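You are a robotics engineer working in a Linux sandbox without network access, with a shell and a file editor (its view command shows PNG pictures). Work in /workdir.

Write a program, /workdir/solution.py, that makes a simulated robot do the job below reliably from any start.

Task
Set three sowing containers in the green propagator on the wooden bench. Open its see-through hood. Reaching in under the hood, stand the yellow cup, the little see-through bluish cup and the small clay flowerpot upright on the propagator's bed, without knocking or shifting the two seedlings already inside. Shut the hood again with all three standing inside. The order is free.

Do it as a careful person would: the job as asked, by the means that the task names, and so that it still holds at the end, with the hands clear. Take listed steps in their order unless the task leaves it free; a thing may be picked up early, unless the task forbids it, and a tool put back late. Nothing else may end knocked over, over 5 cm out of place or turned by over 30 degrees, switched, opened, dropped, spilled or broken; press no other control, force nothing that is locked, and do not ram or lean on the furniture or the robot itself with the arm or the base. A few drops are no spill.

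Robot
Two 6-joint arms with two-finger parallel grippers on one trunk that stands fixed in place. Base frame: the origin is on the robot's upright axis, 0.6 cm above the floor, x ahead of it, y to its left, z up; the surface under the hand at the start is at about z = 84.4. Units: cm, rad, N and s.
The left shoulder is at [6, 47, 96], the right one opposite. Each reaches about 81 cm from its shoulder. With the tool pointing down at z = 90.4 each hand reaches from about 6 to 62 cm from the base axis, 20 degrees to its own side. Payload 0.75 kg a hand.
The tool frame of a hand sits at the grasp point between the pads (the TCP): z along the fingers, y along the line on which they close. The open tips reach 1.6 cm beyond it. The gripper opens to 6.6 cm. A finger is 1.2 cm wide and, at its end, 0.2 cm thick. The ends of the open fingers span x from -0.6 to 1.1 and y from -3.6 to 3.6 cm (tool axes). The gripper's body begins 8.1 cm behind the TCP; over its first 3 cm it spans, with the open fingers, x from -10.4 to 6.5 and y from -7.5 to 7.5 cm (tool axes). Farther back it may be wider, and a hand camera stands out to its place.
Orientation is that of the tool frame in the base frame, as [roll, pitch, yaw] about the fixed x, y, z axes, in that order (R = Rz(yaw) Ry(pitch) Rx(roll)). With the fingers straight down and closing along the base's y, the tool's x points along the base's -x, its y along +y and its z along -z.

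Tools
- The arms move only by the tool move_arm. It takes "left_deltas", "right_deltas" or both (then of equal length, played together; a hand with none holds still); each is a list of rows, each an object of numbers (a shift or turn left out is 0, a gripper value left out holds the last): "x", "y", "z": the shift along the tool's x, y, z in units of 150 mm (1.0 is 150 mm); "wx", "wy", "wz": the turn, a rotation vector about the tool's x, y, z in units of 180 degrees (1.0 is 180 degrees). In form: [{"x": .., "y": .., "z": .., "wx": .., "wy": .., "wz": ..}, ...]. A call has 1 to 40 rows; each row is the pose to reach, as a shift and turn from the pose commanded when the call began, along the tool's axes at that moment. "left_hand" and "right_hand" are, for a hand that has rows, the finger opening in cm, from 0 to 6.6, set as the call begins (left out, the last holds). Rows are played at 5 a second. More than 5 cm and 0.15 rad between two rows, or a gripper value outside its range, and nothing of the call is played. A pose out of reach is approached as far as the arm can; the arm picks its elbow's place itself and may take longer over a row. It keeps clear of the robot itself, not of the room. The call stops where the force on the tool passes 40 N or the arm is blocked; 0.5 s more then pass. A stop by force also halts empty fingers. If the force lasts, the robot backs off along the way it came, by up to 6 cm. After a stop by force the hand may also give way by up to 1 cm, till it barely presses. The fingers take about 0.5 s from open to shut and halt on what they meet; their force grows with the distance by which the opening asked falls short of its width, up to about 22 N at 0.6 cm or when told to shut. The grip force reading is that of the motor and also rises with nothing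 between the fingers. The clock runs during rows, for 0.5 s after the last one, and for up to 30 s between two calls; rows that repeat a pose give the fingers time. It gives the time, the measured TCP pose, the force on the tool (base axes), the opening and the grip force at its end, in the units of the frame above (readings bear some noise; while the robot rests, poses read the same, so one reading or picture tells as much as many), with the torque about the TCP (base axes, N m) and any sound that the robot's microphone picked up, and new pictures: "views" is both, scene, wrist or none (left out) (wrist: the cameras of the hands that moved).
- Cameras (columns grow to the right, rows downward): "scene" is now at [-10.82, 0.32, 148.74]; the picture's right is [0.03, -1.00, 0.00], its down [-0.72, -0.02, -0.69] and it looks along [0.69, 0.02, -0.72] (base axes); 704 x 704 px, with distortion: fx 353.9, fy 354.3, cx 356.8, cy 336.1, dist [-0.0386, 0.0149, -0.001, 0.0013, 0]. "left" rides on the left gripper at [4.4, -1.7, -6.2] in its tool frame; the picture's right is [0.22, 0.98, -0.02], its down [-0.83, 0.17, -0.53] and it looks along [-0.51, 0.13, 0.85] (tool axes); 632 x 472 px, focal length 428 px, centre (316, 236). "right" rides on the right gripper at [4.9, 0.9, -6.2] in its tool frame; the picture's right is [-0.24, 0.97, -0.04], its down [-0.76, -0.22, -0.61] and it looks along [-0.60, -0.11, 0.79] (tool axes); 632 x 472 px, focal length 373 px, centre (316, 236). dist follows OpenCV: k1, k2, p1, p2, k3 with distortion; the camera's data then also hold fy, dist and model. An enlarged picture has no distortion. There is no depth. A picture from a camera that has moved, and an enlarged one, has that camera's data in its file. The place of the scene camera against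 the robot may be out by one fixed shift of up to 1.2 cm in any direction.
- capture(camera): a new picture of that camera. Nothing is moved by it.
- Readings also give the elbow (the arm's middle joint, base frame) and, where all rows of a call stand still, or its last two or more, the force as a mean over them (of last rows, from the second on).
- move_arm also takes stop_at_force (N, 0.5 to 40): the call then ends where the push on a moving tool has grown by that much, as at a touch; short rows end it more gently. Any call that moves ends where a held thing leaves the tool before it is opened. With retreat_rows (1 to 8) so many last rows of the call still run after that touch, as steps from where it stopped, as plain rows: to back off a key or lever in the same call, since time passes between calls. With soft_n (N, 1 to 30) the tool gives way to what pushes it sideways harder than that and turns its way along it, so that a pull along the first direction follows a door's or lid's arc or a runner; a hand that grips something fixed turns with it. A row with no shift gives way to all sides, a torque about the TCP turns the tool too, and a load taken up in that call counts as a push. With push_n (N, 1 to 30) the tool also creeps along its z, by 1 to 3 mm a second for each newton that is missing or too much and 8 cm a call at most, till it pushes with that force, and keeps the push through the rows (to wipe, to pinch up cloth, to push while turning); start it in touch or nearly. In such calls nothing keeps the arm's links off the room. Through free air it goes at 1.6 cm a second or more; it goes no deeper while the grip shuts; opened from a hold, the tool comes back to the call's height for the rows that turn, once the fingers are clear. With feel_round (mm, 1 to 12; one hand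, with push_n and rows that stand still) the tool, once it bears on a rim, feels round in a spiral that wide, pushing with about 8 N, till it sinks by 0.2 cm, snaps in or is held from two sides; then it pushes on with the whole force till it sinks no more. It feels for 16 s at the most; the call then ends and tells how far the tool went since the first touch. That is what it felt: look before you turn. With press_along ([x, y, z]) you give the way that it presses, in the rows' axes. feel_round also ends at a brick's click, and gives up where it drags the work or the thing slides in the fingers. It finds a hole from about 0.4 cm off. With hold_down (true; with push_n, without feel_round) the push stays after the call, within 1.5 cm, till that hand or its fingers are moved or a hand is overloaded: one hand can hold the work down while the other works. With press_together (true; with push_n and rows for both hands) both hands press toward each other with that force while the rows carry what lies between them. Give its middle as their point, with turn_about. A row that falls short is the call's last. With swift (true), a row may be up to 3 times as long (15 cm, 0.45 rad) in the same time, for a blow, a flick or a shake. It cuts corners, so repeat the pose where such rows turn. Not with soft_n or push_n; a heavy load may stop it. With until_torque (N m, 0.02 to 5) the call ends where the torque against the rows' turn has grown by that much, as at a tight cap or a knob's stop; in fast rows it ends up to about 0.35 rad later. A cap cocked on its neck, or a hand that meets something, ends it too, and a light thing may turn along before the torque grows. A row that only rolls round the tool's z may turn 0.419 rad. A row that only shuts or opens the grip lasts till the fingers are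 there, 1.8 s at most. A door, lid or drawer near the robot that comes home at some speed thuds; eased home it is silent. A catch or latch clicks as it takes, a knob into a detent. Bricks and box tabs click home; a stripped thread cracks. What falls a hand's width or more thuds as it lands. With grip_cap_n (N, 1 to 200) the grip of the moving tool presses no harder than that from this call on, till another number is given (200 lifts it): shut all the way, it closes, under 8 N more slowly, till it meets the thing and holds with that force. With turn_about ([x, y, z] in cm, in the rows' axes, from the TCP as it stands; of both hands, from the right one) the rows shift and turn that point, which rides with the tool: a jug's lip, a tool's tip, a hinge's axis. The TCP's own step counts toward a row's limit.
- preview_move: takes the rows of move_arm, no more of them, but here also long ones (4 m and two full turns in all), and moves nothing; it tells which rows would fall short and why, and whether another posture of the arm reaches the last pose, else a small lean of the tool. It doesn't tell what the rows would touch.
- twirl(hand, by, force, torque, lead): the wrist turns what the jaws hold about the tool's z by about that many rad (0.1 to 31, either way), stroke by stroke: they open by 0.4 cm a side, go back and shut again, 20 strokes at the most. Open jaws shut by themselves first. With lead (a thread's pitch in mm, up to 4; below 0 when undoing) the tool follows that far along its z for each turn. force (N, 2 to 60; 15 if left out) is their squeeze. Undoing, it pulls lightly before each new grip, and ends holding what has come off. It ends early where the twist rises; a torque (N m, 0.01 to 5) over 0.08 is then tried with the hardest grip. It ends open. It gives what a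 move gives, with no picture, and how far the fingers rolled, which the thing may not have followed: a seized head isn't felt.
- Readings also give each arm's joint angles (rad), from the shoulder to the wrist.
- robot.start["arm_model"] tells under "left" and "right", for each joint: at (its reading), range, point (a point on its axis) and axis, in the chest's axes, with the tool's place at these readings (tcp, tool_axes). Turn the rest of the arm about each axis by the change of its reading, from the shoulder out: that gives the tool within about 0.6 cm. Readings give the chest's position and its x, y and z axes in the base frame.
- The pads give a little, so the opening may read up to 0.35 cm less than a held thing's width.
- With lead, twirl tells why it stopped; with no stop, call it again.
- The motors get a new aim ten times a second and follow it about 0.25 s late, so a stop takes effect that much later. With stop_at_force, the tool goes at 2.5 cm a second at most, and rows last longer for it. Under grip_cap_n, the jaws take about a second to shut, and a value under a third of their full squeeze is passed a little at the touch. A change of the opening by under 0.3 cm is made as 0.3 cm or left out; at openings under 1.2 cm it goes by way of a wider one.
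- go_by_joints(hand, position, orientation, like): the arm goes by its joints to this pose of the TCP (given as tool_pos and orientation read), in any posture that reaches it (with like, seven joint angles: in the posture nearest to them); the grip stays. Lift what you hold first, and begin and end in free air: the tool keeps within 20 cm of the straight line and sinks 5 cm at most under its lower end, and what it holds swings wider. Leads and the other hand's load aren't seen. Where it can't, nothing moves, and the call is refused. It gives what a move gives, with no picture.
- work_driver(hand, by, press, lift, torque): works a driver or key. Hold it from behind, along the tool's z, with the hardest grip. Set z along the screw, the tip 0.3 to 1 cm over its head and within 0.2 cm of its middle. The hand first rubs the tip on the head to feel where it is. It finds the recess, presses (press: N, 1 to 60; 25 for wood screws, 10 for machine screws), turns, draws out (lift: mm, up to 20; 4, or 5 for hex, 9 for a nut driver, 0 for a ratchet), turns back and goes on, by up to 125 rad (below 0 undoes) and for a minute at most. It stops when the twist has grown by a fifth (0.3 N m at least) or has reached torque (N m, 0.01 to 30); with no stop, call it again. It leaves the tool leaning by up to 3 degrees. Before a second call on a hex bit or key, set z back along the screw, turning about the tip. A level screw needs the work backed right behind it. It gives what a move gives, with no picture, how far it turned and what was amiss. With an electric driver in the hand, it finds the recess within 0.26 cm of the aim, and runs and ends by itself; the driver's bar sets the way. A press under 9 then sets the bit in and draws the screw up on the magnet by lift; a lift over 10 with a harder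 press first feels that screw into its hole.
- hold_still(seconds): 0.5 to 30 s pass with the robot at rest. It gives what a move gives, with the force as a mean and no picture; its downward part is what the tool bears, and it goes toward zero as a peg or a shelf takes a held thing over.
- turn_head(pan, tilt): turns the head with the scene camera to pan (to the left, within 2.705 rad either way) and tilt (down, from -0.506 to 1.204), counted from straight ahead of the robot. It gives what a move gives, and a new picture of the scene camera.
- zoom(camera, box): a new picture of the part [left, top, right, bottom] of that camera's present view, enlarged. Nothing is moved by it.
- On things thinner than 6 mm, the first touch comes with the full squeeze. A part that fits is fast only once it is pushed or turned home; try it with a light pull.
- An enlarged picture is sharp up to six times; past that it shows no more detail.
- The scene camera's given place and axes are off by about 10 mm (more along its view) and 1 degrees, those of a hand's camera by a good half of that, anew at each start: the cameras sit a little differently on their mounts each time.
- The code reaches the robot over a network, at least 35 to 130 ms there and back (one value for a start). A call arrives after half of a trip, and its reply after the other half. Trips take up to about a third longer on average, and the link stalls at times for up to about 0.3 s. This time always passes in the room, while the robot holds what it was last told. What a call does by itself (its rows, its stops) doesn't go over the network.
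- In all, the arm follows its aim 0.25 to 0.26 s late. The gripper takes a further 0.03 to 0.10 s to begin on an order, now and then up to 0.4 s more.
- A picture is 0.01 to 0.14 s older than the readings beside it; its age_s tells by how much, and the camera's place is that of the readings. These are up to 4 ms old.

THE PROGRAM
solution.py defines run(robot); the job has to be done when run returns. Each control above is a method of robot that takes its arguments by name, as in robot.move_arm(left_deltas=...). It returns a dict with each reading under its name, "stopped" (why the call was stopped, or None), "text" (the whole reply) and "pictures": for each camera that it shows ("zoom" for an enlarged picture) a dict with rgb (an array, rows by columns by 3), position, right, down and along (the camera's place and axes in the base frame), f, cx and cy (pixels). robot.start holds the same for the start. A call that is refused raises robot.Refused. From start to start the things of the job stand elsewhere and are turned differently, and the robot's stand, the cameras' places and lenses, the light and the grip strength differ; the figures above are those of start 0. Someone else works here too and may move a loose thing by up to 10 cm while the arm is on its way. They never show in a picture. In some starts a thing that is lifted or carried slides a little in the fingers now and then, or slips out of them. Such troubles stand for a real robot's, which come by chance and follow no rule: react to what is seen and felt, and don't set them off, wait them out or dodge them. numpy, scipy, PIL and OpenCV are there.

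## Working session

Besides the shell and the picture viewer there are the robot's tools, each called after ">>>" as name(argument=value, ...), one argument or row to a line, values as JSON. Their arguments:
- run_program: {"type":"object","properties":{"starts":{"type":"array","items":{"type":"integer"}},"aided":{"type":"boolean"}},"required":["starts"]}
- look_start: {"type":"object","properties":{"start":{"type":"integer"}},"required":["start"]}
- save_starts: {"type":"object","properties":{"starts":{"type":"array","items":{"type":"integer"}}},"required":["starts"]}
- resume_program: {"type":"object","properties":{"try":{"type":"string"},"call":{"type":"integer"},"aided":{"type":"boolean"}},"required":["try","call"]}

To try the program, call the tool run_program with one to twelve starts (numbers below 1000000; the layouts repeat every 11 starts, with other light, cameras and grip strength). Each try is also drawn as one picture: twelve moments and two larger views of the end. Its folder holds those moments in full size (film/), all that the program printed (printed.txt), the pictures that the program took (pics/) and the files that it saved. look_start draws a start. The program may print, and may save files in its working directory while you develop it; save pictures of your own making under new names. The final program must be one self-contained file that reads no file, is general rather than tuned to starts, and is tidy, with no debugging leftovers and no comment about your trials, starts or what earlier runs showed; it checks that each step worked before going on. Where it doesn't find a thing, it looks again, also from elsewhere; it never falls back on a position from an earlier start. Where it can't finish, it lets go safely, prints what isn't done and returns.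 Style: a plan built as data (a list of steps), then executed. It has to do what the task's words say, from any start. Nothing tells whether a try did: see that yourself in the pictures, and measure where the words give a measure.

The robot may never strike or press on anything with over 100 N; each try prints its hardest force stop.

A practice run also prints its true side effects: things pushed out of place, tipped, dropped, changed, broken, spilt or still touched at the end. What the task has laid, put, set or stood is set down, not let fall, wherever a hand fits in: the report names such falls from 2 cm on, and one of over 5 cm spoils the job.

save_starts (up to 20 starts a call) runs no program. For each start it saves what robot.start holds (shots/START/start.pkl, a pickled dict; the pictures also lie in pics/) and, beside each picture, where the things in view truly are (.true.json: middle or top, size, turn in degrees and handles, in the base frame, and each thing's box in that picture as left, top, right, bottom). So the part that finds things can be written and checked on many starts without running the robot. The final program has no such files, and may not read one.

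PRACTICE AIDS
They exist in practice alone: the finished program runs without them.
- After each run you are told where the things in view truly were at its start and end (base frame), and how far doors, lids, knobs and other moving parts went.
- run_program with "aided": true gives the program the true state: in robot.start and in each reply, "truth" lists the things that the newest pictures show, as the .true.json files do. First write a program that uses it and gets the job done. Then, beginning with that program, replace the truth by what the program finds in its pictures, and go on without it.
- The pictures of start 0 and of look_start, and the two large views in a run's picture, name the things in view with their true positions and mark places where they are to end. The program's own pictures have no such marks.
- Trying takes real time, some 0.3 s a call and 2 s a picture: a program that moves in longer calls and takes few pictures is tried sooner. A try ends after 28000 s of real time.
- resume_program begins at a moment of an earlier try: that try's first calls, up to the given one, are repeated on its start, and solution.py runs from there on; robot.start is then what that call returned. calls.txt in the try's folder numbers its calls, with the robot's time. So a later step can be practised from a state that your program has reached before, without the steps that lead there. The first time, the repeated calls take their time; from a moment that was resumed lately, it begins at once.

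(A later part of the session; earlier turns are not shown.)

```bash
cd /workdir; cat src/d_arm.py src/e_route.py src/f_find.py
```

```text
# --------------------------------------------------------------------------------------
# An arm: where its hand truly is, what it would touch, and how it is moved
# --------------------------------------------------------------------------------------

WIDE_OPEN, EMPTY_WIDTH = 6.6, 0.12
STRAIGHT_WRIST = 0.17
ROW_KEYS, ROW_UNITS = ("x", "y", "z", "wx", "wy", "wz"), np.repeat([15.0, np.pi], 3)

# How far off may be: the shoulder's frame, the joints' zeros and the hand camera's frame.
ERROR_SPREAD = np.array([1.8, 1.8, 1.5, 0.008, 0.008, 0.02]
                        + [0.004, 0.008, 0.008, 0.07, 0.04, 0.05]
                        + [0.3, 0.3, 0.5, 0.012, 0.012, 0.012])

# By how many degrees a joint stays off its command: at rest, and against its motion,
# each as a constant and as a part for each N m of load.
SAG = np.array([[0, 0.2, 0.04, 0, 0, 0], [0, 0.165, 0.08, 0.64, 0.27, 1.4]])
FRICTION = np.array([[0.15, 0.45, 0.3, 0.13, 0.18, 0.12], [0, 0.085, 0.02, 0, 0.08, 0]])


class Trouble(Exception):
    """A step didn't work out."""


def lag(q, directions=0):
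    """How far joints stay off their command after moving in these directions."""
    load = loads(q)
    return np.radians(SAG[0] + SAG[1] * load - directions * (FRICTION[0] + FRICTION[1] * abs(load)))


class Arm:
    def __init__(self, robot, side):
        self.robot, self.side, self.reading = robot, side, robot.start
        self.signs = np.array([-SIDES[side], 1, 1, -SIDES[side], 1, -SIDES[side]])
        self.shoulder = shift(*np.add(robot.start["chest position"],
                                      robot.start["arm_model"][side]["point"][1]))
        self.command = self.resting_command()
        self.bracket = (inverse(self.shoulder @ links(self.q)[2])
                        @ camera_frame(robot.start["pictures"][side]))
        self.stand = np.eye(4)  # the robot's base frame in the world
        self.errors, self.doubt = np.zeros(18), np.diag(ERROR_SPREAD ** 2)
        self.sightings = []
        self.directions, self.trim = np.zeros(6, int), np.zeros((3, 6))
        self.opening = WIDE_OPEN
        self.load = None        # the pot that it holds, in the tool's frame
        self.engaged = False    # whether the fingers are round a pot's wall or the handle
        self.wood = None        # the bench's tone in its camera, once it is calibrated
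        self.other = None

    @property
    def q(self):
        return np.delete(self.reading[f"{self.side}_joint angles"], 2) * self.signs

    @property
    def width(self):
        return self.reading[f"{self.side}_width"]

    @property
    def held(self):
        """The pot that it holds, in the world."""
        return self.load.at(self.tool() @ self.load.frame)

    def root(self, errors):
        return self.stand @ self.shoulder @ frame_of(errors[:6])

    def tool(self, q=None, errors=None):
        """The tool's true frame in the world at joint readings q."""
        q, errors = self.q if q is None else q, self.errors if errors is None else errors
        return self.root(errors) @ links(q + errors[6:12])[2]

    def camera(self, q=None, errors=None):
        errors = self.errors if errors is None else errors
        return self.tool(q, errors) @ self.bracket @ frame_of(errors[12:])

    def joints(self, tool):
        """The joint readings at which the tool truly has this frame in the world."""
        return joints_for(inverse(self.root(self.errors)) @ tool) - self.errors[6:12]

    def calibrate(self):
        """Estimates the errors from sightings: joints, camera frame and its information."""
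        prior = np.diag(ERROR_SPREAD ** -2)
        for _ in range(6):
            normal, pull = prior.copy(), -prior @ self.errors
            for q, frame, information in self.sightings:
                miss, slope = slopes(lambda e: motion_of(inverse(frame) @ self.camera(q, e)),
                                     self.errors, 1e-6)
                weighted = slope.T @ information / np.sqrt(1 + miss @ information @ miss / 12)
                normal, pull = normal + weighted @ slope, pull - weighted @ miss
            self.doubt = inverse(normal)
            self.errors = self.errors + self.doubt @ pull

    def balls(self, q, opening):
        """Centres and radii of balls that cover the hand, and then the rest of the arm."""
        finger = FINGER_BALLS + [0, opening / 2, 0, 0]
        lens = np.r_[place(self.bracket, [0, 0, -1.2]), 1.6]
        hand = np.vstack([finger, finger * [1, -1, 1, 1], lens, BODY_BALLS])
        elbow, wrist, tool = links(q + self.errors[6:12])
        shares = np.linspace(0, 1, 8)[:, None]
        centres = np.concatenate([spread_over(tool, hand[:, :3]),
                                  wrist[:, None] + (elbow - wrist)[:, None] * shares,
                                  elbow[:, None] * shares[:-1:2]], 1)
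        return place(self.root(self.errors), centres), np.r_[hand[:, 3], [4] * 8, 0, 4, 4, 4]

    def part_gaps(self, q, scene, opening):
        """For a stack of joint readings, the clearances of the fingertips and of all else."""
        result = np.full((len(q), 2), -9.0)
        usable = in_range(q)
        if not usable.any():
            return result
        centres, radii = self.balls(q[usable], opening)
        gaps = np.minimum(scene.thing_distance(centres), scene.support_distance(centres))
        other = self.other.balls(self.other.q[None], 0)[0][0]
        for start, end, radius in ((0, -12, 11), (-12, -5, 6), (-5, -4, 6)):
            gaps = np.minimum(gaps, rod_distance(centres, other[start], other[end]) - radius)
        gaps = np.stack([(gaps - radii)[:, part].min(1) for part in (radii < 0.8, radii > 0.8)], -1)

        hand, (wrist, elbow, shoulder) = centres[:, :-15], (centres[:, [i]] for i in (-12, -5, -4))
        ahead, aside, _ = np.moveaxis(local(self.stand, hand), -1, 0)
        own = np.min([rod_distance(hand, shoulder - [0, 0, 12], shoulder) - 8,
                      rod_distance(hand, shoulder, elbow) - 4,
                      rod_distance(hand, elbow, wrist) - 4.5,
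                      np.maximum(ahead + 8, np.abs(aside) - 58)], 0) - radii[:-15]
        cramped = (own.min(1) < 0) | (length((wrist - shoulder)[:, 0, :2]) < 6)
        result[usable] = np.where(cramped[:, None], -9.0, gaps)
        return result

    def clearance(self, q, scene, opening):
        return self.part_gaps(q, scene, opening).min(1)

    def gaps(self, q, scene):
        """Columns of its parts' clearances, and of its load's from things and the ground."""
        gaps = self.part_gaps(q, scene, self.opening)
        if not self.load:
            return gaps
        wall = spread_over(self.tool(np.nan_to_num(q)) @ self.load.frame, self.load.rings())
        return np.c_[gaps, scene.thing_distance(wall).min(1),
                     0.8 * scene.support_distance(wall).min(1)]

    def resting_command(self):
        return self.shoulder @ links(self.q - lag(self.q))[2]

    def take_reading(self, reply, command):
        self.reading = self.other.reading = reply
        self.command = self.resting_command() if reply["stopped"] else command
        DEBUG('STOPPED', reply["stopped"], reply["text"]) if reply["stopped"] else 0

    def play(self, commands, **options):
        """Sends tool frames, in the robot's frame, as rows; tells whether all were played."""
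        for part in np.array_split(commands, -(-len(commands) // 40)):
            rows = [dict(zip(ROW_KEYS, map(float, motion / ROW_UNITS)))
                    for motion in motion_of(inverse(self.command) @ part)]
            reply = self.robot.move_arm(**{f"{self.side}_deltas": rows,
                                           f"{self.side}_hand": self.opening}, **options)
            self.take_reading(reply, part[-1])
            if reply["stopped"]:
                return False
        return True

    def follow(self, path, speed=15.0, free=True, **options):
        """Goes along joint readings at about this many cm a second, leading for sag and
        friction. What is left over after a move through free air trims the next one."""
        path = np.vstack([self.q, path])
        steps = motion_of(inverse(links(path[:-1])[2]) @ links(path[1:])[2])
        rows = np.max([length(steps[:, :3]), 35 * length(steps[:, 3:]),
                       25 * np.abs(np.diff(path, axis=0)).max(1)], 0) / (0.2 * speed)
        rows = np.r_[0, np.cumsum(rows + 1e-6)]
        count = int(rows[-1]) + 2
        pace = np.minimum(np.minimum(np.arange(count), np.arange(count)[::-1]) / 2 + 0.4, 1)
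        times = np.r_[0, np.cumsum(pace)] * rows[-1] / pace.sum()
        path = np.stack([np.interp(times, rows, joint) for joint in path.T], -1)

        leads = []
        for move, q in zip(np.diff(path, axis=0), path[1:]):
            self.directions = np.where(np.abs(move) > 3e-4, np.sign(move), self.directions)
            self.directions = self.directions.astype(int)
            leads.append(self.trim[self.directions, range(6)] - lag(q, self.directions))
        aims = self.shoulder @ links(path[1:] + leads)[2]
        commands = []
        for before, after in zip([self.command, *aims], aims):
            motion = motion_of(inverse(before) @ after)
            parts = int(max(length(motion[:3]) / 4.8, length(motion[3:]) / 0.14)) + 1
            commands += [before @ frame_of(motion * (k + 1) / parts) for k in range(parts)]
        played = self.play(np.array(commands + commands[-1:]), **options)
        DEBUG('follow', self, path, leads[-1], free)
        if played and free:
            self.trim *= 0.5 if np.abs(path[-1] - path[0]).max() > 0.4 else 1
            self.trim[self.directions, range(6)] += 0.7 * np.clip(path[-1] - self.q, -0.01, 0.01)
            self.trim = np.clip(self.trim, -0.02, 0.02)
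        elif free:
            raise Trouble(f"the {self.side} arm was stopped: {self.reading['stopped']}")
        return played

    def settle(self, tool, tolerance=0.15):
        """Closes the last millimetres to a frame in the world."""
        trim = self.trim.copy()
        for attempt in range(5):
            if length((tool - self.tool())[:3, 3]) < tolerance + 0.04 * attempt:
                return
            self.slide(tool)
        self.trim = trim
        DEBUG('unsettled', (tool - self.tool())[:3, 3], self.q, self.reading[self.side + '_wrist_force'])
        if length((tool - self.tool())[:3, 3]) > 0.9:
            raise Trouble(f"the {self.side} hand doesn't get where it should")

    def line(self, start, end):
        """Joint readings along a straight line between two tool frames."""
        motion = motion_of(inverse(start) @ end)
        count = 2 + int(max(length(motion[:3]) / 0.7, length(motion[3:]) / 0.03))
        return self.joints(start @ frame_of(np.linspace(0, 1, count)[:, None] * motion))

    def slide(self, tool, speed=5.0, **options):
        """Moves the tool straight to a frame in the world."""
        path = self.line(self.tool(), tool)
        if not in_range(path, -0.05).all() or np.abs(np.diff(path, axis=0)).max() > 0.5:
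            raise Trouble(f"the {self.side} arm can't go straight on")
        return self.follow(path[1:], speed, **options)

    def grip(self, opening, rows=5, **options):
        self.opening = opening
        return self.play(np.array([self.command] * rows), **options)

    def view(self):
        """A new picture of the hand's camera, with the fingers left out."""
        view = View(self.robot.capture(camera=self.side)["pictures"][self.side], self.camera())
        self.hide_fingers(view)
        return view

    def hide_fingers(self, view):
        for side in (1, -1):
            corners = (FINGER_HULL + [0, self.width / 2, 0]) * [1, side, 1]
            view.hide_hull(place(self.tool(), corners), 12)
        if self.load:
            wall = place(self.load.frame, self.load.rings((0.6, 1), 24))
            view.uncover_hull(place(self.tool(), wall[wall[:, X] > 1.8]))


# --------------------------------------------------------------------------------------
# Routes through free air
# --------------------------------------------------------------------------------------

JOINT_WEIGHTS = np.array([1.0, 1.0, 0.8, 0.35, 0.45, 0.25])
BENT_WRIST = 0.3
RAISED = np.array([0, -0.6, 1.35, 0, 1.9, 0])
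RANDOM = np.random.default_rng(1)


def joint_line(start, end):
    return np.linspace(start, end, 2 + int(np.abs(end - start).max() / 0.025))


def is_smooth(path):
    """Whether joint readings follow each other closely, with the wrist bent throughout."""
    return bool((np.abs(np.diff(path, axis=0)) < 0.25).all()
                and (np.abs(path[:, 4]) > STRAIGHT_WRIST).all())


def drawn_back(tools, back, up=0.0):
    """Tool frames moved level against the way they point, and up."""
    offsets = [0, 0, up] - back * unit(tools[..., :3, Z] * [1, 1, 0])
    return shift(*np.moveaxis(offsets, -1, 0)) @ tools


def shortest_route(nodes, costs, passage):
    """The cheapest chain of passages from node 0 to node 1, trying them only as needed."""
    costs, tried = np.array(costs), {}
    for _ in range(500):
        before = csgraph.dijkstra(costs, indices=0, return_predecessors=True)[1]
        if before[1] < 0:
            break
        chain = [1]
        while chain[0]:
            chain.insert(0, before[chain[0]])
        hops = list(zip(chain, chain[1:]))
        for a, b in sorted(hops, key=min):
            if (a, b) not in tried:
                tried[a, b] = passage(nodes[a], nodes[b])
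            if tried[a, b] is None:
                costs[a, b] = costs[b, a] = np.inf
                costs[:, [node for node in (a, b) if node > 1]] *= 1.1
                break
        else:
            return np.vstack([tried[hop] for hop in hops])
    return None


def clearance_test(arm, ends, scene, margin, slack):
    """A test of joint readings for a margin that shrinks to what a route's ends have.

    The slack, from 0 to 1, lets it shrink more, and farther from the ends.
    """
    at_ends = np.maximum(arm.gaps(ends, scene), -0.5)
    least = np.minimum(at_ends - 0.25, margin + (0.6 - margin) * np.sqrt(slack))

    def is_clear(q):
        away = np.abs((q[:, None] - ends) * JOINT_WEIGHTS).max(-1)
        needed = (least + 5 * np.maximum(away - 0.4 * slack, 0)[..., None]).min(1)
        clear = arm.gaps(q, scene) >= np.minimum(needed, margin * (1 - slack / 2))
        return clear.all(1) | (away.min(1) < 0.01)

    return is_clear


def free_route(arm, goal, scene, margin, slack):
    """Joint readings that lead to a goal clear of everything, or None."""
    start, _ = ends = np.array([arm.q, goal])
    is_clear = clearance_test(arm, ends, scene, margin, slack)

    def passage(a, b):
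        path = joint_line(a, b)
        return path if is_clear(path).all() else None

    count = 400
    nodes = start + (goal - start) * np.clip(RANDOM.uniform(-0.3, 1.3, (count, 1)), 0, 1)
    nodes[:, 1:3] += RANDOM.uniform(0, 1, (count, 1)) ** 2 * (RAISED[1:3] - nodes[:, 1:3])
    nodes += RANDOM.uniform(0.1, 1, (count, 1)) * RANDOM.normal([0, -0.3, 0, 0, 0, 0], 0.4,
                                                                (count, 6))
    folded = [np.r_[end[0], RAISED[1:5], end[5]] for end in ends]
    nearby = [arm.joints(drawn_back(arm.tool(end), back, up))
              for end in ends for back, up in ((0, 8), (6, 6), (5, 0.5), (10, 3))]
    nodes = np.vstack([folded, nearby, nodes])
    nodes = np.vstack([ends, nodes[is_clear(nodes) & (nodes[:, 4] > BENT_WRIST)][:70]])
    costs = length((nodes[:, None] - nodes) * JOINT_WEIGHTS) + 0.1
    return shortest_route(nodes, costs, passage)


def level_route(arm, goal, scene, margin, slack):
    """A route on which the held pot stays upright, and low over the bench, or None."""
    ends = np.array([arm.q, goal])
    is_clear = clearance_test(arm, ends, scene, margin, slack)

    def passage(a, b):
        path = np.vstack([a, arm.line(arm.tool(a), arm.tool(b))[1:-1], b])
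        return path if is_smooth(path) and is_clear(path).all() else None

    def nodes_round(shares, scatter, swing, wanted, ahead=None):
        """Clear nodes scattered round points of the straight way."""
        count = len(shares)
        feet = first[:3, 3] + (last - first)[:3, 3] * shares[:, None]
        feet[:, X] = feet[:, X] if ahead is None else ahead
        feet[:, :2] += RANDOM.normal(0, scatter, (count, 2))
        feet[:, Z] = RANDOM.choice([first[Z, 3], last[Z, 3]], count) + RANDOM.choice(
            [0, 0.7, 1.4, 1.4, 4, 8], count)
        heading = motion_of(inverse(last) @ first)[5] * (1 - shares) + RANDOM.normal(0, swing, count)
        frames = shift(*feet.T) @ turn(Z, heading) @ shift(*-last[:3, 3]) @ last
        nodes = arm.joints(frames @ inverse(arm.load.frame))
        return nodes[(nodes[:, 4] > BENT_WRIST) & is_clear(nodes)][:wanted]

    first, last = arm.tool(ends) @ arm.load.frame
    along = RANDOM.uniform(0, 1, 500)
    nodes = np.vstack([ends, nodes_round(0 * along, 3, 0.3, 20), nodes_round(along, 7, 0.5, 40),
                       nodes_round(along ** 0.5, 2.5, 0.4, 40, BASE_LOW[X] - 1),
                       nodes_round(along ** 0, 3.5, 0.15, 30)])
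    feet = (arm.tool(nodes) @ arm.load.frame)[:, :3, 3]
    height = scene.support_distance(feet) + 5 * np.maximum(BASE_LOW[X] - 4 - feet[:, X], 0)
    costs = (length(feet[:, None] - feet) * (1 + 0.1 * (height[:, None] + height))
             + 10 * length((nodes[:, None] - nodes) * JOINT_WEIGHTS) + 2)
    return shortest_route(nodes, costs, passage)


def travel(arm, route, scene, speed):
    """Follows a route, more slowly where it passes close to something."""
    gaps = ndimage.minimum_filter1d(arm.gaps(route, scene).min(1), 7)
    arm.follow(route, np.clip(5 * gaps, 4, speed))


def go(arm, goal, scene, margin=3.0):
    """Takes the arm to joint readings through free air."""
    if np.abs(goal - arm.q).max() < 0.04:
        return None
    for slack in (0, 0.3, 0.6, 1, 1):
        route = free_route(arm, goal, scene, margin, slack)
        if route is not None:
            DEBUG('narrow route', slack) if slack else 0
            return travel(arm, route, scene, 22.0)
    raise Trouble(f"there is no free way for the {arm.side} arm")


# --------------------------------------------------------------------------------------
# Finding the propagator with the head's camera
# --------------------------------------------------------------------------------------

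ROUGH_BENCH_HEIGHT = 84.4


class Head:
    """The scene camera."""

    def __init__(self, robot, arms):
        self.robot, self.arms = robot, arms
        self.stand = np.eye(4)  # the robot's base frame in the world
        self.mount = np.eye(4)  # the camera's true frame in the one that is reported
        self.picture = robot.start["pictures"]["scene"]
        self.angles = np.array(robot.start["head pan, tilt"])

    @property
    def frame(self):
        return self.stand @ camera_frame(self.picture) @ self.mount

    def turn_by(self, pan, tilt):
        self.angles = np.clip(self.angles + [pan, tilt], [-1.5, 0.2], [1.5, 1.15])
        reply = self.robot.turn_head(pan=float(self.angles[0]), tilt=float(self.angles[1]))
        self.picture = reply["pictures"]["scene"]

    def aim(self, point):
        x, y, z = np.transpose([self.frame[:3, Z], unit(point - self.frame[:3, 3])])
        self.turn_by(wrap(np.diff(np.arctan2(y, x))[0]), -np.diff(np.arcsin(z))[0])

    def view_of(self, picture):
        view = View(picture, self.frame @ inverse(camera_frame(self.picture))
                    @ camera_frame(picture))
        for arm in self.arms:
            centres, radii = arm.balls(arm.q[None], arm.width)
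            view.hide_balls(centres[0], radii + 0.3)
        return view

    def wide_view(self):
        self.picture = self.robot.capture(camera="scene")["pictures"]["scene"]
        return self.view_of(self.picture)

    def close_view(self, point, radius):
        """An enlarged picture of what lies within a radius of a point."""
        wide = View(self.picture, self.frame)
        half = np.clip(radius * wide.focal[0] / local(self.frame, point)[Z],
                       wide.size.min() / 12, wide.size.min() / 2)
        middle = np.clip(wide.pixels(point), half, wide.size - half)
        box = [int(edge) for edge in np.r_[middle - half, middle + half]]
        return self.view_of(self.robot.zoom(camera="scene", box=box)["pictures"]["zoom"])

    def set_frame(self, frame):
        """Takes the camera to be at this frame in the world, on a robot that stands level."""
        reported = camera_frame(self.picture)
        heading = turn(Z, motion_of(frame @ inverse(reported))[5])
        self.stand = shift(*frame[:3, 3]) @ heading @ shift(*-reported[:3, 3])
        self.mount = inverse(self.stand @ reported) @ frame
        for arm in self.arms:
            arm.stand = self.stand


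def mean_at(view, image, points):
    """An image's mean over each set of points, and the share of the set that shows."""
    pixels = view.pixels(points)
    shown = view.shows(pixels)
    return (view.at(image, pixels) * shown).sum(-1) / np.maximum(shown.sum(-1), 1), shown.mean(-1)


def peaks(places, scores, count, apart):
    """The indices of the best scores whose places lie well apart."""
    found = []
    for _ in range(count):
        found.append(np.argmax(scores))
        scores = np.where(length(places - places[found[-1]]) < apart, -np.inf, scores)
    return found


def redness_at(view, frames, points):
    """For each frame, how light and red a view is at its points, and the share that shows."""
    return mean_at(view, view.tone @ [0.5, 1, 0], spread_over(frames, points))


def propagator_guesses(view):
    """Frames, best first, at which a view shows a green slab of the base's size on wood."""
    inside = np.vstack([grid([-10, -3, 4], [-18, -9, 0, 9, 18], [BED_HEIGHT]),
                        grid([BASE_LOW[X]], np.linspace(-19, 19, 8), [2])])
    borders = [grid([-15, -17], np.linspace(-19, 19, 6), [0])]
    borders += [grid([-13, -9, -5], [y], [2]) for y in (-25, 25)]
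    poses = grid(np.arange(15, 95, 1.5), np.arange(-100, 100, 1.5), np.arange(-0.5, 0.51, 0.1))
    frames = shift(poses[:, 0], poses[:, 1], ROUGH_BENCH_HEIGHT) @ turn(Z, poses[:, 2])
    green, shown = redness_at(view, frames, inside)
    front, right, left = [np.maximum(wood - green, 0) * np.minimum(2 * share, 1) for wood, share
                          in (redness_at(view, frames, border) for border in borders)]
    return frames[peaks(poses, np.minimum(2 * shown, 1) * front * (right + left), 2, 15)]


def base_offset(view):
    """The small shift and turn at which the base's silhouette best parts green from wood."""
    outline = base_outline(view.eye)
    points, along = outline[outline[:, 6] > 0, :3], outline[outline[:, 6] > 0, 3:6]
    outward = unit(np.cross(along, view.eye - points))
    outward *= np.sign((outward * (points - [0, 0, BED_HEIGHT / 2])).sum(1))[:, None]
    poses = grid(*[np.arange(-7, 7.1, 0.5)] * 2, np.arange(-0.21, 0.22, 0.03))
    frames = shift(poses[:, 0], poses[:, 1]) @ turn(Z, poses[:, 2])
    redness = view.tone @ [0.5, 1, 0]
    outer, inner = (view.pixels(spread_over(frames, points + k * outward)) for k in (0.7, -0.7))
    steps = np.clip(view.at(redness, outer) - view.at(redness, inner), 0, 0.4)
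    return frames[np.argmax((steps * view.shows(outer) * view.shows(inner)).sum(1))]


def hood_angle_guess(view):
    """The hood's angle at which its outline lies nearest to the edges in a view."""
    angles = np.radians(np.arange(0, 51))
    return angles[np.argmax([view.edge_match(hood_outline(a, view.eye)) for a in angles])]


def fit_propagator(view, angle, looseness=1.0):
    """The fit of the propagator's outline, the camera's frame and the hood's angle.

    With no angle, the base alone is fitted.
    """
    def model(values):
        frame = shift(*values[6] * unit(view.eye)) @ frame_of(values[:6]) @ view.frame
        if angle is None:
            return base_outline(view.eye), frame
        return propagator_outline(angle + values[7], view.eye), frame

    spread = np.r_[looseness * np.array([0.4, 0.4, 0.4, 0.015, 0.015, 0.03, 2.0]), 0.03]
    fit = fit_outline(view, model, spread, search=angle is not None)
    DEBUG('propagator', view, *model(fit.values), fit)
    return fit, model(fit.values)[1], (angle or 0) + fit.values[7]


def refit_propagator(view, frame):
    """As fit_propagator, for a camera near this frame and any angle of the hood."""
    view.frame = frame
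    view.frame = fit_propagator(view, hood_angle_guess(view))[1]
    return fit_propagator(view, hood_angle_guess(view))


def find_propagator(head):
    """Makes the propagator's frame the world's, and returns the hood's angle."""
    for pan in (0, 0.4, -0.8, -0.4, 1.6):
        head.set_frame(camera_frame(head.picture))
        head.turn_by(pan, 0)
        for guess in propagator_guesses(head.view_of(head.picture)):
            head.set_frame(inverse(guess) @ camera_frame(head.picture))
            head.aim(np.array([0, -20, 0]))
            view = head.close_view(np.array([0, 0, 10]), 36)
            view.frame = inverse(base_offset(view)) @ view.frame
            starts = [fit_propagator(view, None)[1],
                      *shift(*np.outer(unit(view.eye), [0, 2.5, -2.5])) @ view.frame]
            fit, frame, angle = max((refit_propagator(view, start) for start in starts),
                                    key=lambda result: result[0].support)
            if fit.support > 0.5 and fit.visible > 0.6:
                head.set_frame(frame)
                return angle
    raise Trouble("the propagator is nowhere to be seen")


def measure_hood(head):
    view = head.close_view(np.array([0, 0, 14]), 36)
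    fit, _, angle = fit_propagator(view, hood_angle_guess(view), 0.2)
    if fit.support < 0.4:
        raise Trouble("the hood can't be made out")
    return angle
```

```bash
cd /workdir; cat src/g_calibrate.py src/h_pots.py src/i_survey.py
```

```text
# --------------------------------------------------------------------------------------
# Calibrating an arm by its hand's pictures of the propagator
# --------------------------------------------------------------------------------------

SIGHTING_NOISE = np.diag(np.repeat([0.08, 0.002], 3) ** 2)
SIGHTINGS_NEEDED, HOOD_DOUBT = 5, 0.012


def camera_slope(arm, q):
    """How the hand camera's frame at joint readings q depends on the arm's errors."""
    back = inverse(arm.camera(q))
    return slopes(lambda errors: motion_of(back @ arm.camera(q, errors)), arm.errors, 1e-6)[1]


def sight_propagator(arm, q, view, hood_angle):
    """How well the propagator fits a view taken at joint readings q, and the sighting."""
    view.frame, slope = arm.camera(q), camera_slope(arm, q)
    spread = np.sqrt(np.diag(slope @ arm.doubt @ slope.T + 9 * SIGHTING_NOISE))
    base, hood = base_outline(view.eye), hood_outline(hood_angle, view.eye)

    def model(values):
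        return (np.vstack([base, carried(hood_frame(values[6]), hood)]),
                view.frame @ frame_of(values[:6]))

    fit = fit_outline(view, model, np.r_[spread, HOOD_DOUBT])
    whole = fit.information / 4
    information = (whole - np.outer(whole[6], whole[6]) / (whole[6, 6] + HOOD_DOUBT ** -2))[:6, :6]
    information = np.linalg.solve(np.eye(6) + information @ SIGHTING_NOISE, information)
    return (fit.support * min(fit.visible / 0.6, 1),
            (q, view.frame @ frame_of(fit.values[:6]), information))


def fit_looks(arm, looks, hood_angle):
    """Calibrates the arm anew, beginning with the looks that fit best by themselves."""
    arm.sightings = []
    arm.calibrate()
    waiting = sorted(looks, key=lambda look: -sight_propagator(arm, *look, hood_angle)[0])
    for least in (0.62, 0.58, 0.52):
        turn_now, waiting = waiting, []
        for q, view in turn_now:
            support, sighting = sight_propagator(arm, q, view, hood_angle)
            DEBUG('sighting', view, propagator_outline(hood_angle, view.eye), sighting[1], None, round(support, 2))
            if support > least:
                arm.sightings.append(sighting)
                arm.calibrate()
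            else:
                waiting.append((q, view))
    DEBUG('misses', [round(m @ i @ m, 1) for q, f, i in arm.sightings for m in [motion_of(inverse(f) @ arm.camera(q))]])
    for q, view in looks:
        view.frame = arm.camera(q)


def viewing_poses(arm, scene, point, headings, dips, distances, count=1000):
    """Random joint readings, well clear of everything, with the hand's camera on a point."""
    def between(low, high):
        return RANDOM.uniform(low, high, count)

    cameras = (shift(*point) @ turn(Z, between(*headings)) @ turn(Y, between(*dips))
               @ shift(x=-between(*distances)) @ turn(Y, np.pi / 2)
               @ turn(Z, between(-np.pi, np.pi)) @ turn(X, -0.15))
    q = arm.joints(cameras @ inverse(arm.bracket))
    q = q[(q[:, 4] > BENT_WRIST) & in_range(q, 0.15)]
    return q[arm.clearance(q, scene, WIDE_OPEN) > 7]


def calibrate(arm, scene):
    """Looks at the propagator from the poses that tell most about the arm's errors.

    Returns the views.
    """
    def worth(q):
        slope = camera_slope(arm, q)
        gain = np.linalg.slogdet(slope @ inverse(known) @ slope.T + 4 * SIGHTING_NOISE)[1]
        return gain - 0.6 * length((q - arm.q) * JOINT_WEIGHTS)

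    middle = np.array([-7.0, 0.0, 8.0])
    nearest = max(33.0, length(arm.root(arm.errors)[:3, 3] - middle) - 62)
    known, looks, arm.opening = np.diag(ERROR_SPREAD ** -2), [], WIDE_OPEN
    for count in (SIGHTINGS_NEEDED + 1, 3, 3):
        for _ in range(count):
            poses = viewing_poses(arm, scene, middle, (-1.5, 1.5), (0.4, 1.3),
                                  (nearest, nearest + 15), 2000)
            if len(poses):
                go(arm, max(poses[:30], key=worth), scene, 6.0)
                looks.append((arm.q, arm.view()))
                slope = camera_slope(arm, arm.q)
                known = known + slope.T @ inverse(4 * SIGHTING_NOISE) @ slope
        fit_looks(arm, looks, scene.hood_angle)
        if len(arm.sightings) >= SIGHTINGS_NEEDED:
            return [view for _, view in looks]
    return []


# --------------------------------------------------------------------------------------
# Finding the containers, the seedlings and whatever else stands about
# --------------------------------------------------------------------------------------

SURE, LIKELY = 0.58, 0.42
LYING_SPREAD = np.array([0.1, 1.5, 1.5, 0.2, 0.02, 0.04, 0.001])


def pot_spread(along=0.0, up=0.0, tilt=0.0, size=0.0, stretch=0.0):
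    return np.array([along, along, up, tilt, tilt, size, stretch]) + 1e-5


def fit_pot(view, pot, spread, search=True):
    """The pot where a view shows it, and the fit."""
    fit = fit_outline(view, lambda values: (pot.varied(values).outline(view.eye), view.frame),
                      spread, search)
    DEBUG(pot.kind.name, view if pot.kind != SEEDLING else Ellipsis, pot.varied(fit.values).outline(view.eye), None, fit)
    return pot.varied(fit.values), fit


def without_propagator(view, hood_angle):
    """A copy of a view in which the propagator is left out."""
    view = view.copy()
    view.hide_hull(box_corners(BASE_LOW, BASE_HIGH), 2)
    view.hide_hull(place(hood_frame(hood_angle), box_corners(HOOD_LOW, HOOD_HIGH)), 2)
    return view


def without_nearer_pots(view, pot, scene):
    """A copy of a view in which the pots that stand before this one are left out."""
    view = view.copy()
    for other in (*scene.seedlings, *scene.without(pot.kind).containers.values()):
        if dot(pot.foot - other.foot, unit((pot.foot - view.eye) * [1, 1, 0])) > 2:
            view.hide_hull(place(other.frame, other.rings(count=16, grow=0.4)), 2)
    return view


def usual_tone(view, points):
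    pixels = view.pixels(points)
    tones = view.at(view.tone, pixels[view.shows(pixels)])
    return np.median(tones, 0) if len(tones) > 60 else None


def wood_tone(view, hood_angle):
    """The tone of the bench's wood round the propagator; None where too little shows."""
    return usual_tone(without_propagator(view, hood_angle),
                      grid(np.arange(-18, 22, 1.5), np.arange(-70, 30, 1.5), [0]))


def blob_scores(view, image, centres, radius):
    """How much higher an image is within balls of this radius than round them."""
    ring = radius * round_edge(1, 0, np.arange(12) * np.pi / 6)[:, :3] @ view.frame[:3, :3].T
    inside, shown = mean_at(view, image, centres[:, None] + np.vstack([0.3 * ring[::3], 0.7 * ring]))
    outside, _ = mean_at(view, image, centres[:, None] + 1.7 * ring)
    return (inside - outside) * np.minimum(2 * shown, 1)


def woodness(view, wood):
    """For each pixel, how much it has the wood's colour (0 to 1)."""
    return np.clip(1.7 - length((view.tone - wood) * [0.25, 1, 1]) / 0.14, 0, 1)


def likeness(view, kind, wood, shaded=True):
    """For each pixel, how much it has a container's colour (0 to 1)."""
    light, red, yellow = np.moveaxis(view.tone - wood, -1, 0)
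    hue = wrap(np.arctan2(yellow, red) - np.arctan2(kind.tint[2], kind.tint[1]))
    light = light - np.clip(light, kind.tint[0] - shaded * kind.shade, kind.tint[0])
    return (1 - woodness(view, wood)) * np.exp(-(hue / 0.65) ** 4 - (light / 0.45) ** 4)


def container_guesses(view, kind, wood):
    """Pots, best first, where a view shows a patch of a container's colour and size."""
    feet = ground_under(grid(np.arange(-22, 50), np.arange(-110, 45), [0]))
    centres = feet + [0, 0, kind.radius * kind.height / 2]
    image = (likeness(view, kind, wood) + 2 * likeness(view, kind, wood, shaded=False)) / 3
    scores = np.minimum(blob_scores(view, image - woodness(view, wood) / 2, centres, kind.radius),
                        2 * blob_scores(view, image, centres, kind.radius))
    return [kind.standing(feet[i]) for i in peaks(view.pixels(centres), scores, 3, 30)
            if scores[i] > 0.2]


def overlap(view, image, pot):
    """How well a pot's silhouette agrees with the high part of an image (0 to 1)."""
    hull = view.hull(place(pot.frame, pot.rings(count=24)))
    inside, near = np.zeros((2,) + image.shape, np.uint8)
    cv2.fillConvexPoly(inside, hull, 1)
    cv2.polylines(near, [hull], True, 1, 1 + int(0.3 * np.sqrt(inside.sum())))
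    inside, near = inside > view.hidden, (near > inside) & (view.hidden == 0)
    return image[inside].sum() / (inside.sum() + image[near].sum() + 100)


def examine(view, pot, wood):
    """Makes out a container that is near its believed place, upright or on its side.

    Returns how sure that is (0 to 1) and the pot.
    """
    image = likeness(view, pot.kind, wood)

    def judged(guess, spread):
        found, fit = fit_pot(view, guess, spread)
        DEBUG('overlap', round(overlap(view, image, found), 2))
        return fit.support * overlap(view, image, found) * min(2 * fit.visible, 1), found

    results = [judged(pot, pot_spread(1.5, size=0.06))]
    if results[0][0] < SURE:
        lying = [pot.lying(ground_under(pot.foot), heading) for heading in np.arange(20) * np.pi / 10]
        lying.sort(key=lambda guess: -overlap(view, image, guess))
        results += [judged(guess, LYING_SPREAD) for guess in lying[:4]
                    if overlap(view, image, guess) > 0.25]
    return max(results, key=lambda result: result[0] - 0.04 * result[1].tilt)


def seedling_scores(view, feet):
    """How much a view shows a dark, dull patch of a pot's size over each place on the bed."""
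    bed = usual_tone(view, feet)
    if bed is None:
        return np.zeros(len(feet))
    light, red, yellow = np.moveaxis(view.tone - bed, -1, 0)
    dull = np.clip((red - yellow / 2) / 0.1, 0, 1) * np.clip(0.7 - light / 0.1, 0, 1)
    return blob_scores(view, dull, feet + [0, 0, 3.2], SEEDLING.radius)


def seedlings_in(views):
    """The two seedlings' pots, from several views of the bed."""
    feet = grid(np.arange(-9, 9.1, 0.5), np.arange(-17, 17.1, 0.5), [BED_HEIGHT])
    scores = np.mean([seedling_scores(view, feet) for view in views], 0)
    seedlings = []
    for index in peaks(feet, scores, 2, 5.5):
        guess = SEEDLING.standing(feet[index])
        fits = [fit_pot(view, guess, pot_spread(0.6, size=0.05))[1] for view in views]
        values = [fit.values for fit in fits if fit.support > 0.42 and fit.visible > 0.6]
        if scores[index] < 0.15 or len(values) < 2:
            raise Trouble("the seedlings can't be made out")
        seedlings.append(guess.varied(np.median(values, 0)))
    return tuple(seedlings)


def seen_through(view, scene, points):
    """Whether a view shows the bench, or a container on it, behind each point."""
    wood = wood_tone(view, scene.hood_angle)
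    if wood is None:
        return np.zeros(points.shape[:-1], bool)
    view = without_propagator(view, scene.hood_angle)
    bench = np.uint8(woodness(view, wood) > 0.5)
    for pot in scene.containers.values():
        if local(view.frame, pot.middle)[Z] > 10:
            wall = place(pot.frame, pot.rings((-0.1, 1.15), grow=1.2))
            cv2.fillConvexPoly(bench, view.hull(wall), 1)
    bench = cv2.morphologyEx(bench, cv2.MORPH_OPEN, np.ones((5, 5), np.uint8))
    pixels, rays = view.pixels(points), points - view.eye
    return (-rays[..., Z] > 0.35 * length(rays)) & view.shows(pixels) & (view.at(bench, pixels) > 0)


def map_clutter(views, scene):
    """What stands where no wood shows, as high and as overhanging as the views allow."""
    centres = Clutter.centres()
    free = np.any([seen_through(view, scene, centres) for view in views], 0)
    patches, _ = ndimage.label(ndimage.binary_closing(free[..., 0], np.ones((2, 2))))
    bare = patches == 1 + np.argmax(np.bincount(patches.ravel(), minlength=2)[1:])
    beside = base_distance(centres[:, :, 0]) > 2.5
    standing = ndimage.binary_opening(~bare & (np.cumsum(bare, X) > 2) & beside, np.ones((2, 2)))
    columns = standing[..., None] & (np.cumsum(free, Z) == 0)
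    return Clutter(ndimage.maximum_filter(columns, (9, 9, 1)) & beside[..., None] & ~free, bare)


# --------------------------------------------------------------------------------------
# Steps that look: what is known about the job, and how it is found out
# --------------------------------------------------------------------------------------

PARKED = np.array([1.75, 0.15, 1.3, 0, 1.7, 0])


class Job:
    """The robot, and all that it has found out."""

    def __init__(self, robot):
        self.arms = left, right = Arm(robot, "left"), Arm(robot, "right")
        left.other, right.other = right, left
        self.head = Head(robot, self.arms)
        self.scene, self.surveyed = None, False
        self.views = []         # of the bench, before anything was moved
        self.trying = ()        # the grasp to shun if the step at hand fails
        self.confirmed = set()  # the containers that a hand has seen stand on the bed

    @property
    def ready_arms(self):
        return [arm for arm in self.arms if arm.wood is not None]

    def note(self, **changes):
        self.scene = replace(self.scene, **changes)


def parking_joints(arm):
    return PARKED * [SIDES[arm.side], 1, 1, 1, 1, 1]


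def swing_arms_aside(job):
    """Raises the arms and swings them out of the head's view, away from the bench."""
    for arm in job.arms:
        parked = parking_joints(arm)
        stops = [arm.q, RAISED, np.r_[parked[0], RAISED[1:]], parked]
        if np.abs(arm.q - parked).max() > 0.1:
            arm.follow(np.vstack([joint_line(a, b) for a, b in zip(stops, stops[1:])]), 20.0)


def park(job, *arms):
    for arm in arms:
        if np.abs(arm.q - parking_joints(arm)).max() > 0.1:
            go(arm, parking_joints(arm), job.scene, 4.0)


def locate_propagator(job):
    scene = Scene(find_propagator(job.head))
    for y in (-60, -20):
        job.head.aim(np.array([0, y, 0]))
        job.views.append(job.head.view_of(job.head.picture))
    job.scene = replace(scene, clutter=map_clutter(job.views, scene))


def calibrate_arms(job):
    """Calibrates both arms, and finds the seedlings in the same pictures."""
    looks = []
    for arm in job.arms:
        views = calibrate(arm, job.scene)
        DEBUG('calibrated', arm.side, arm.errors, len(arm.sightings))
        park(job, arm)
        tones = [wood_tone(view, job.scene.hood_angle) for view in views]
        tones = [tone for tone in tones if tone is not None]
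        arm.wood = np.median(tones, 0) if tones else None
        looks += views
    if not job.ready_arms:
        raise Trouble("the hands' cameras don't make out the propagator")
    job.views += looks
    nearest = sorted(looks, key=lambda view: length(view.eye))[:8]
    job.note(seedlings=seedlings_in(nearest + [job.head.close_view(np.array([0, 0, 8]), 24)]))
    DEBUG('seedlings', [(p.foot, round(p.radius, 2)) for p in job.scene.seedlings])


def overlook(job, point):
    """A view of a point on the bench from the nearer hand, or None if it can't get one."""
    for arm in sorted(job.ready_arms, key=lambda arm: length(arm.root(arm.errors)[:3, 3] - point)):
        poses = viewing_poses(arm, job.scene, point, (-np.pi, np.pi), (0.7, 1.25), (26, 40))
        eyes = arm.camera(poses)[:, :3, 3]
        sight = point + (eyes - point) * np.linspace(0.1, 0.6, 6)[:, None, None]
        behind_hood = box_distance(local(hood_frame(job.scene.hood_angle), sight),
                                   HOOD_LOW, HOOD_HIGH).min(0, initial=9) < 2
        costs = (behind_hood - unit(eyes - point)[:, Z]
                 + 0.1 * length((poses - arm.q) * JOINT_WEIGHTS))
        if len(poses):
            park(job, arm.other)
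            go(arm, poses[np.argmin(costs)], job.scene, 5.0)
            arm.grip(WIDE_OPEN, 2)
            return arm.view()
    return None


def search_points(job, kind):
    """Where a container was last seen, if at all, and the points at which to look for it."""
    known = [pot for pot in job.scene.containers.values() if pot.kind == kind]
    return known, [pot.foot for pot in known] + [np.array([5.0, y, 0.0]) for y in (-30, -60, 0)]


def search_by_head(job, kind):
    """Yields what the head takes for a container, each with how sure that is."""
    known, points = search_points(job, kind)
    for point in points:
        job.head.aim(point)
        view = job.head.view_of(job.head.picture)
        wood = wood_tone(view, job.scene.hood_angle)
        for guess in [] if wood is None else known + container_guesses(view, kind, wood):
            close = job.head.close_view(guess.middle, 11)
            yield examine(without_nearer_pots(close, guess, job.scene), guess, wood)


def search_by_hands(job, kind):
    """Yields what the hands' cameras take for a container, each with how sure that is."""
    known, points = search_points(job, kind)
    for point in points:
        view = overlook(job, point)
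        wood = view and wood_tone(view, job.scene.hood_angle)
        for guess in [] if wood is None else known + container_guesses(view, kind, wood):
            yield examine(without_nearer_pots(view, guess, job.scene), guess, wood)


def find_container(job, kind):
    """Looks where it was last seen, then all over, then from the hands."""
    most, best = 0.0, None
    for search, enough in ((search_by_head, (SURE + LIKELY) / 2), (search_by_hands, LIKELY)):
        for sureness, pot in search(job, kind):
            DEBUG('examined', pot, round(sureness, 2))
            most, best = (sureness, pot) if sureness > most else (most, best)
            if most > SURE:
                break
        park(job, *job.arms)
        if most > enough:
            job.scene = job.scene.with_pot(best)
            return
    raise Trouble(f"the {kind.name} is nowhere to be seen")


def seems_gone(job, pot):
    """Whether the head has a clear view of a container's place, and doesn't see it there."""
    view = without_nearer_pots(job.head.close_view(pot.middle, 11), pot, job.scene)
    found, fit = fit_pot(view, pot, pot_spread(0.5))
    DEBUG('still there', found, round(fit.support, 2), round(fit.visible, 2), length(found.foot - pot.foot).round(2))
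    return fit.visible > 0.45 and (fit.support < 0.42 or length(found.foot - pot.foot) > 1.8)


def look_for_container(job, kind):
    """Finds a container, unless it is still where it was seen to stand on the bed."""
    if kind not in job.confirmed or seems_gone(job, job.scene.containers[kind]):
        job.confirmed.discard(kind)
        find_container(job, kind)


def check_containers(job, kinds=CONTAINERS):
    """Makes sure that these containers are still where they were last seen."""
    pots = [job.scene.containers[kind] for kind in kinds]
    job.head.aim(np.mean([pot.foot for pot in pots], 0))
    for pot in pots:
        if seems_gone(job, pot):
            park(job, *job.arms)
            find_container(job, pot.kind)
            found = job.scene.containers[pot.kind]
            if length(found.foot - pot.foot) > 1.8 or is_set(found) != is_set(pot):
                raise Trouble(f"the {pot.kind.name} has moved")


def look_round_containers(job):
    """Finds out how much room there is round the containers."""
    views = [overlook(job, pot.middle) for pot in
             sorted(job.scene.containers.values(), key=lambda pot: pot.foot[Y])]
    job.views += [view for view in views if view]
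    job.note(clutter=map_clutter(job.views, job.scene))
    DEBUG('clutter', job.scene)
    job.surveyed = True
    park(job, *job.arms)


def look_at_hood(job):
    job.head.aim(np.array([0, -10, 5]))
    job.note(hood_angle=measure_hood(job.head))
    DEBUG('hood', round(np.degrees(job.scene.hood_angle), 1))
```

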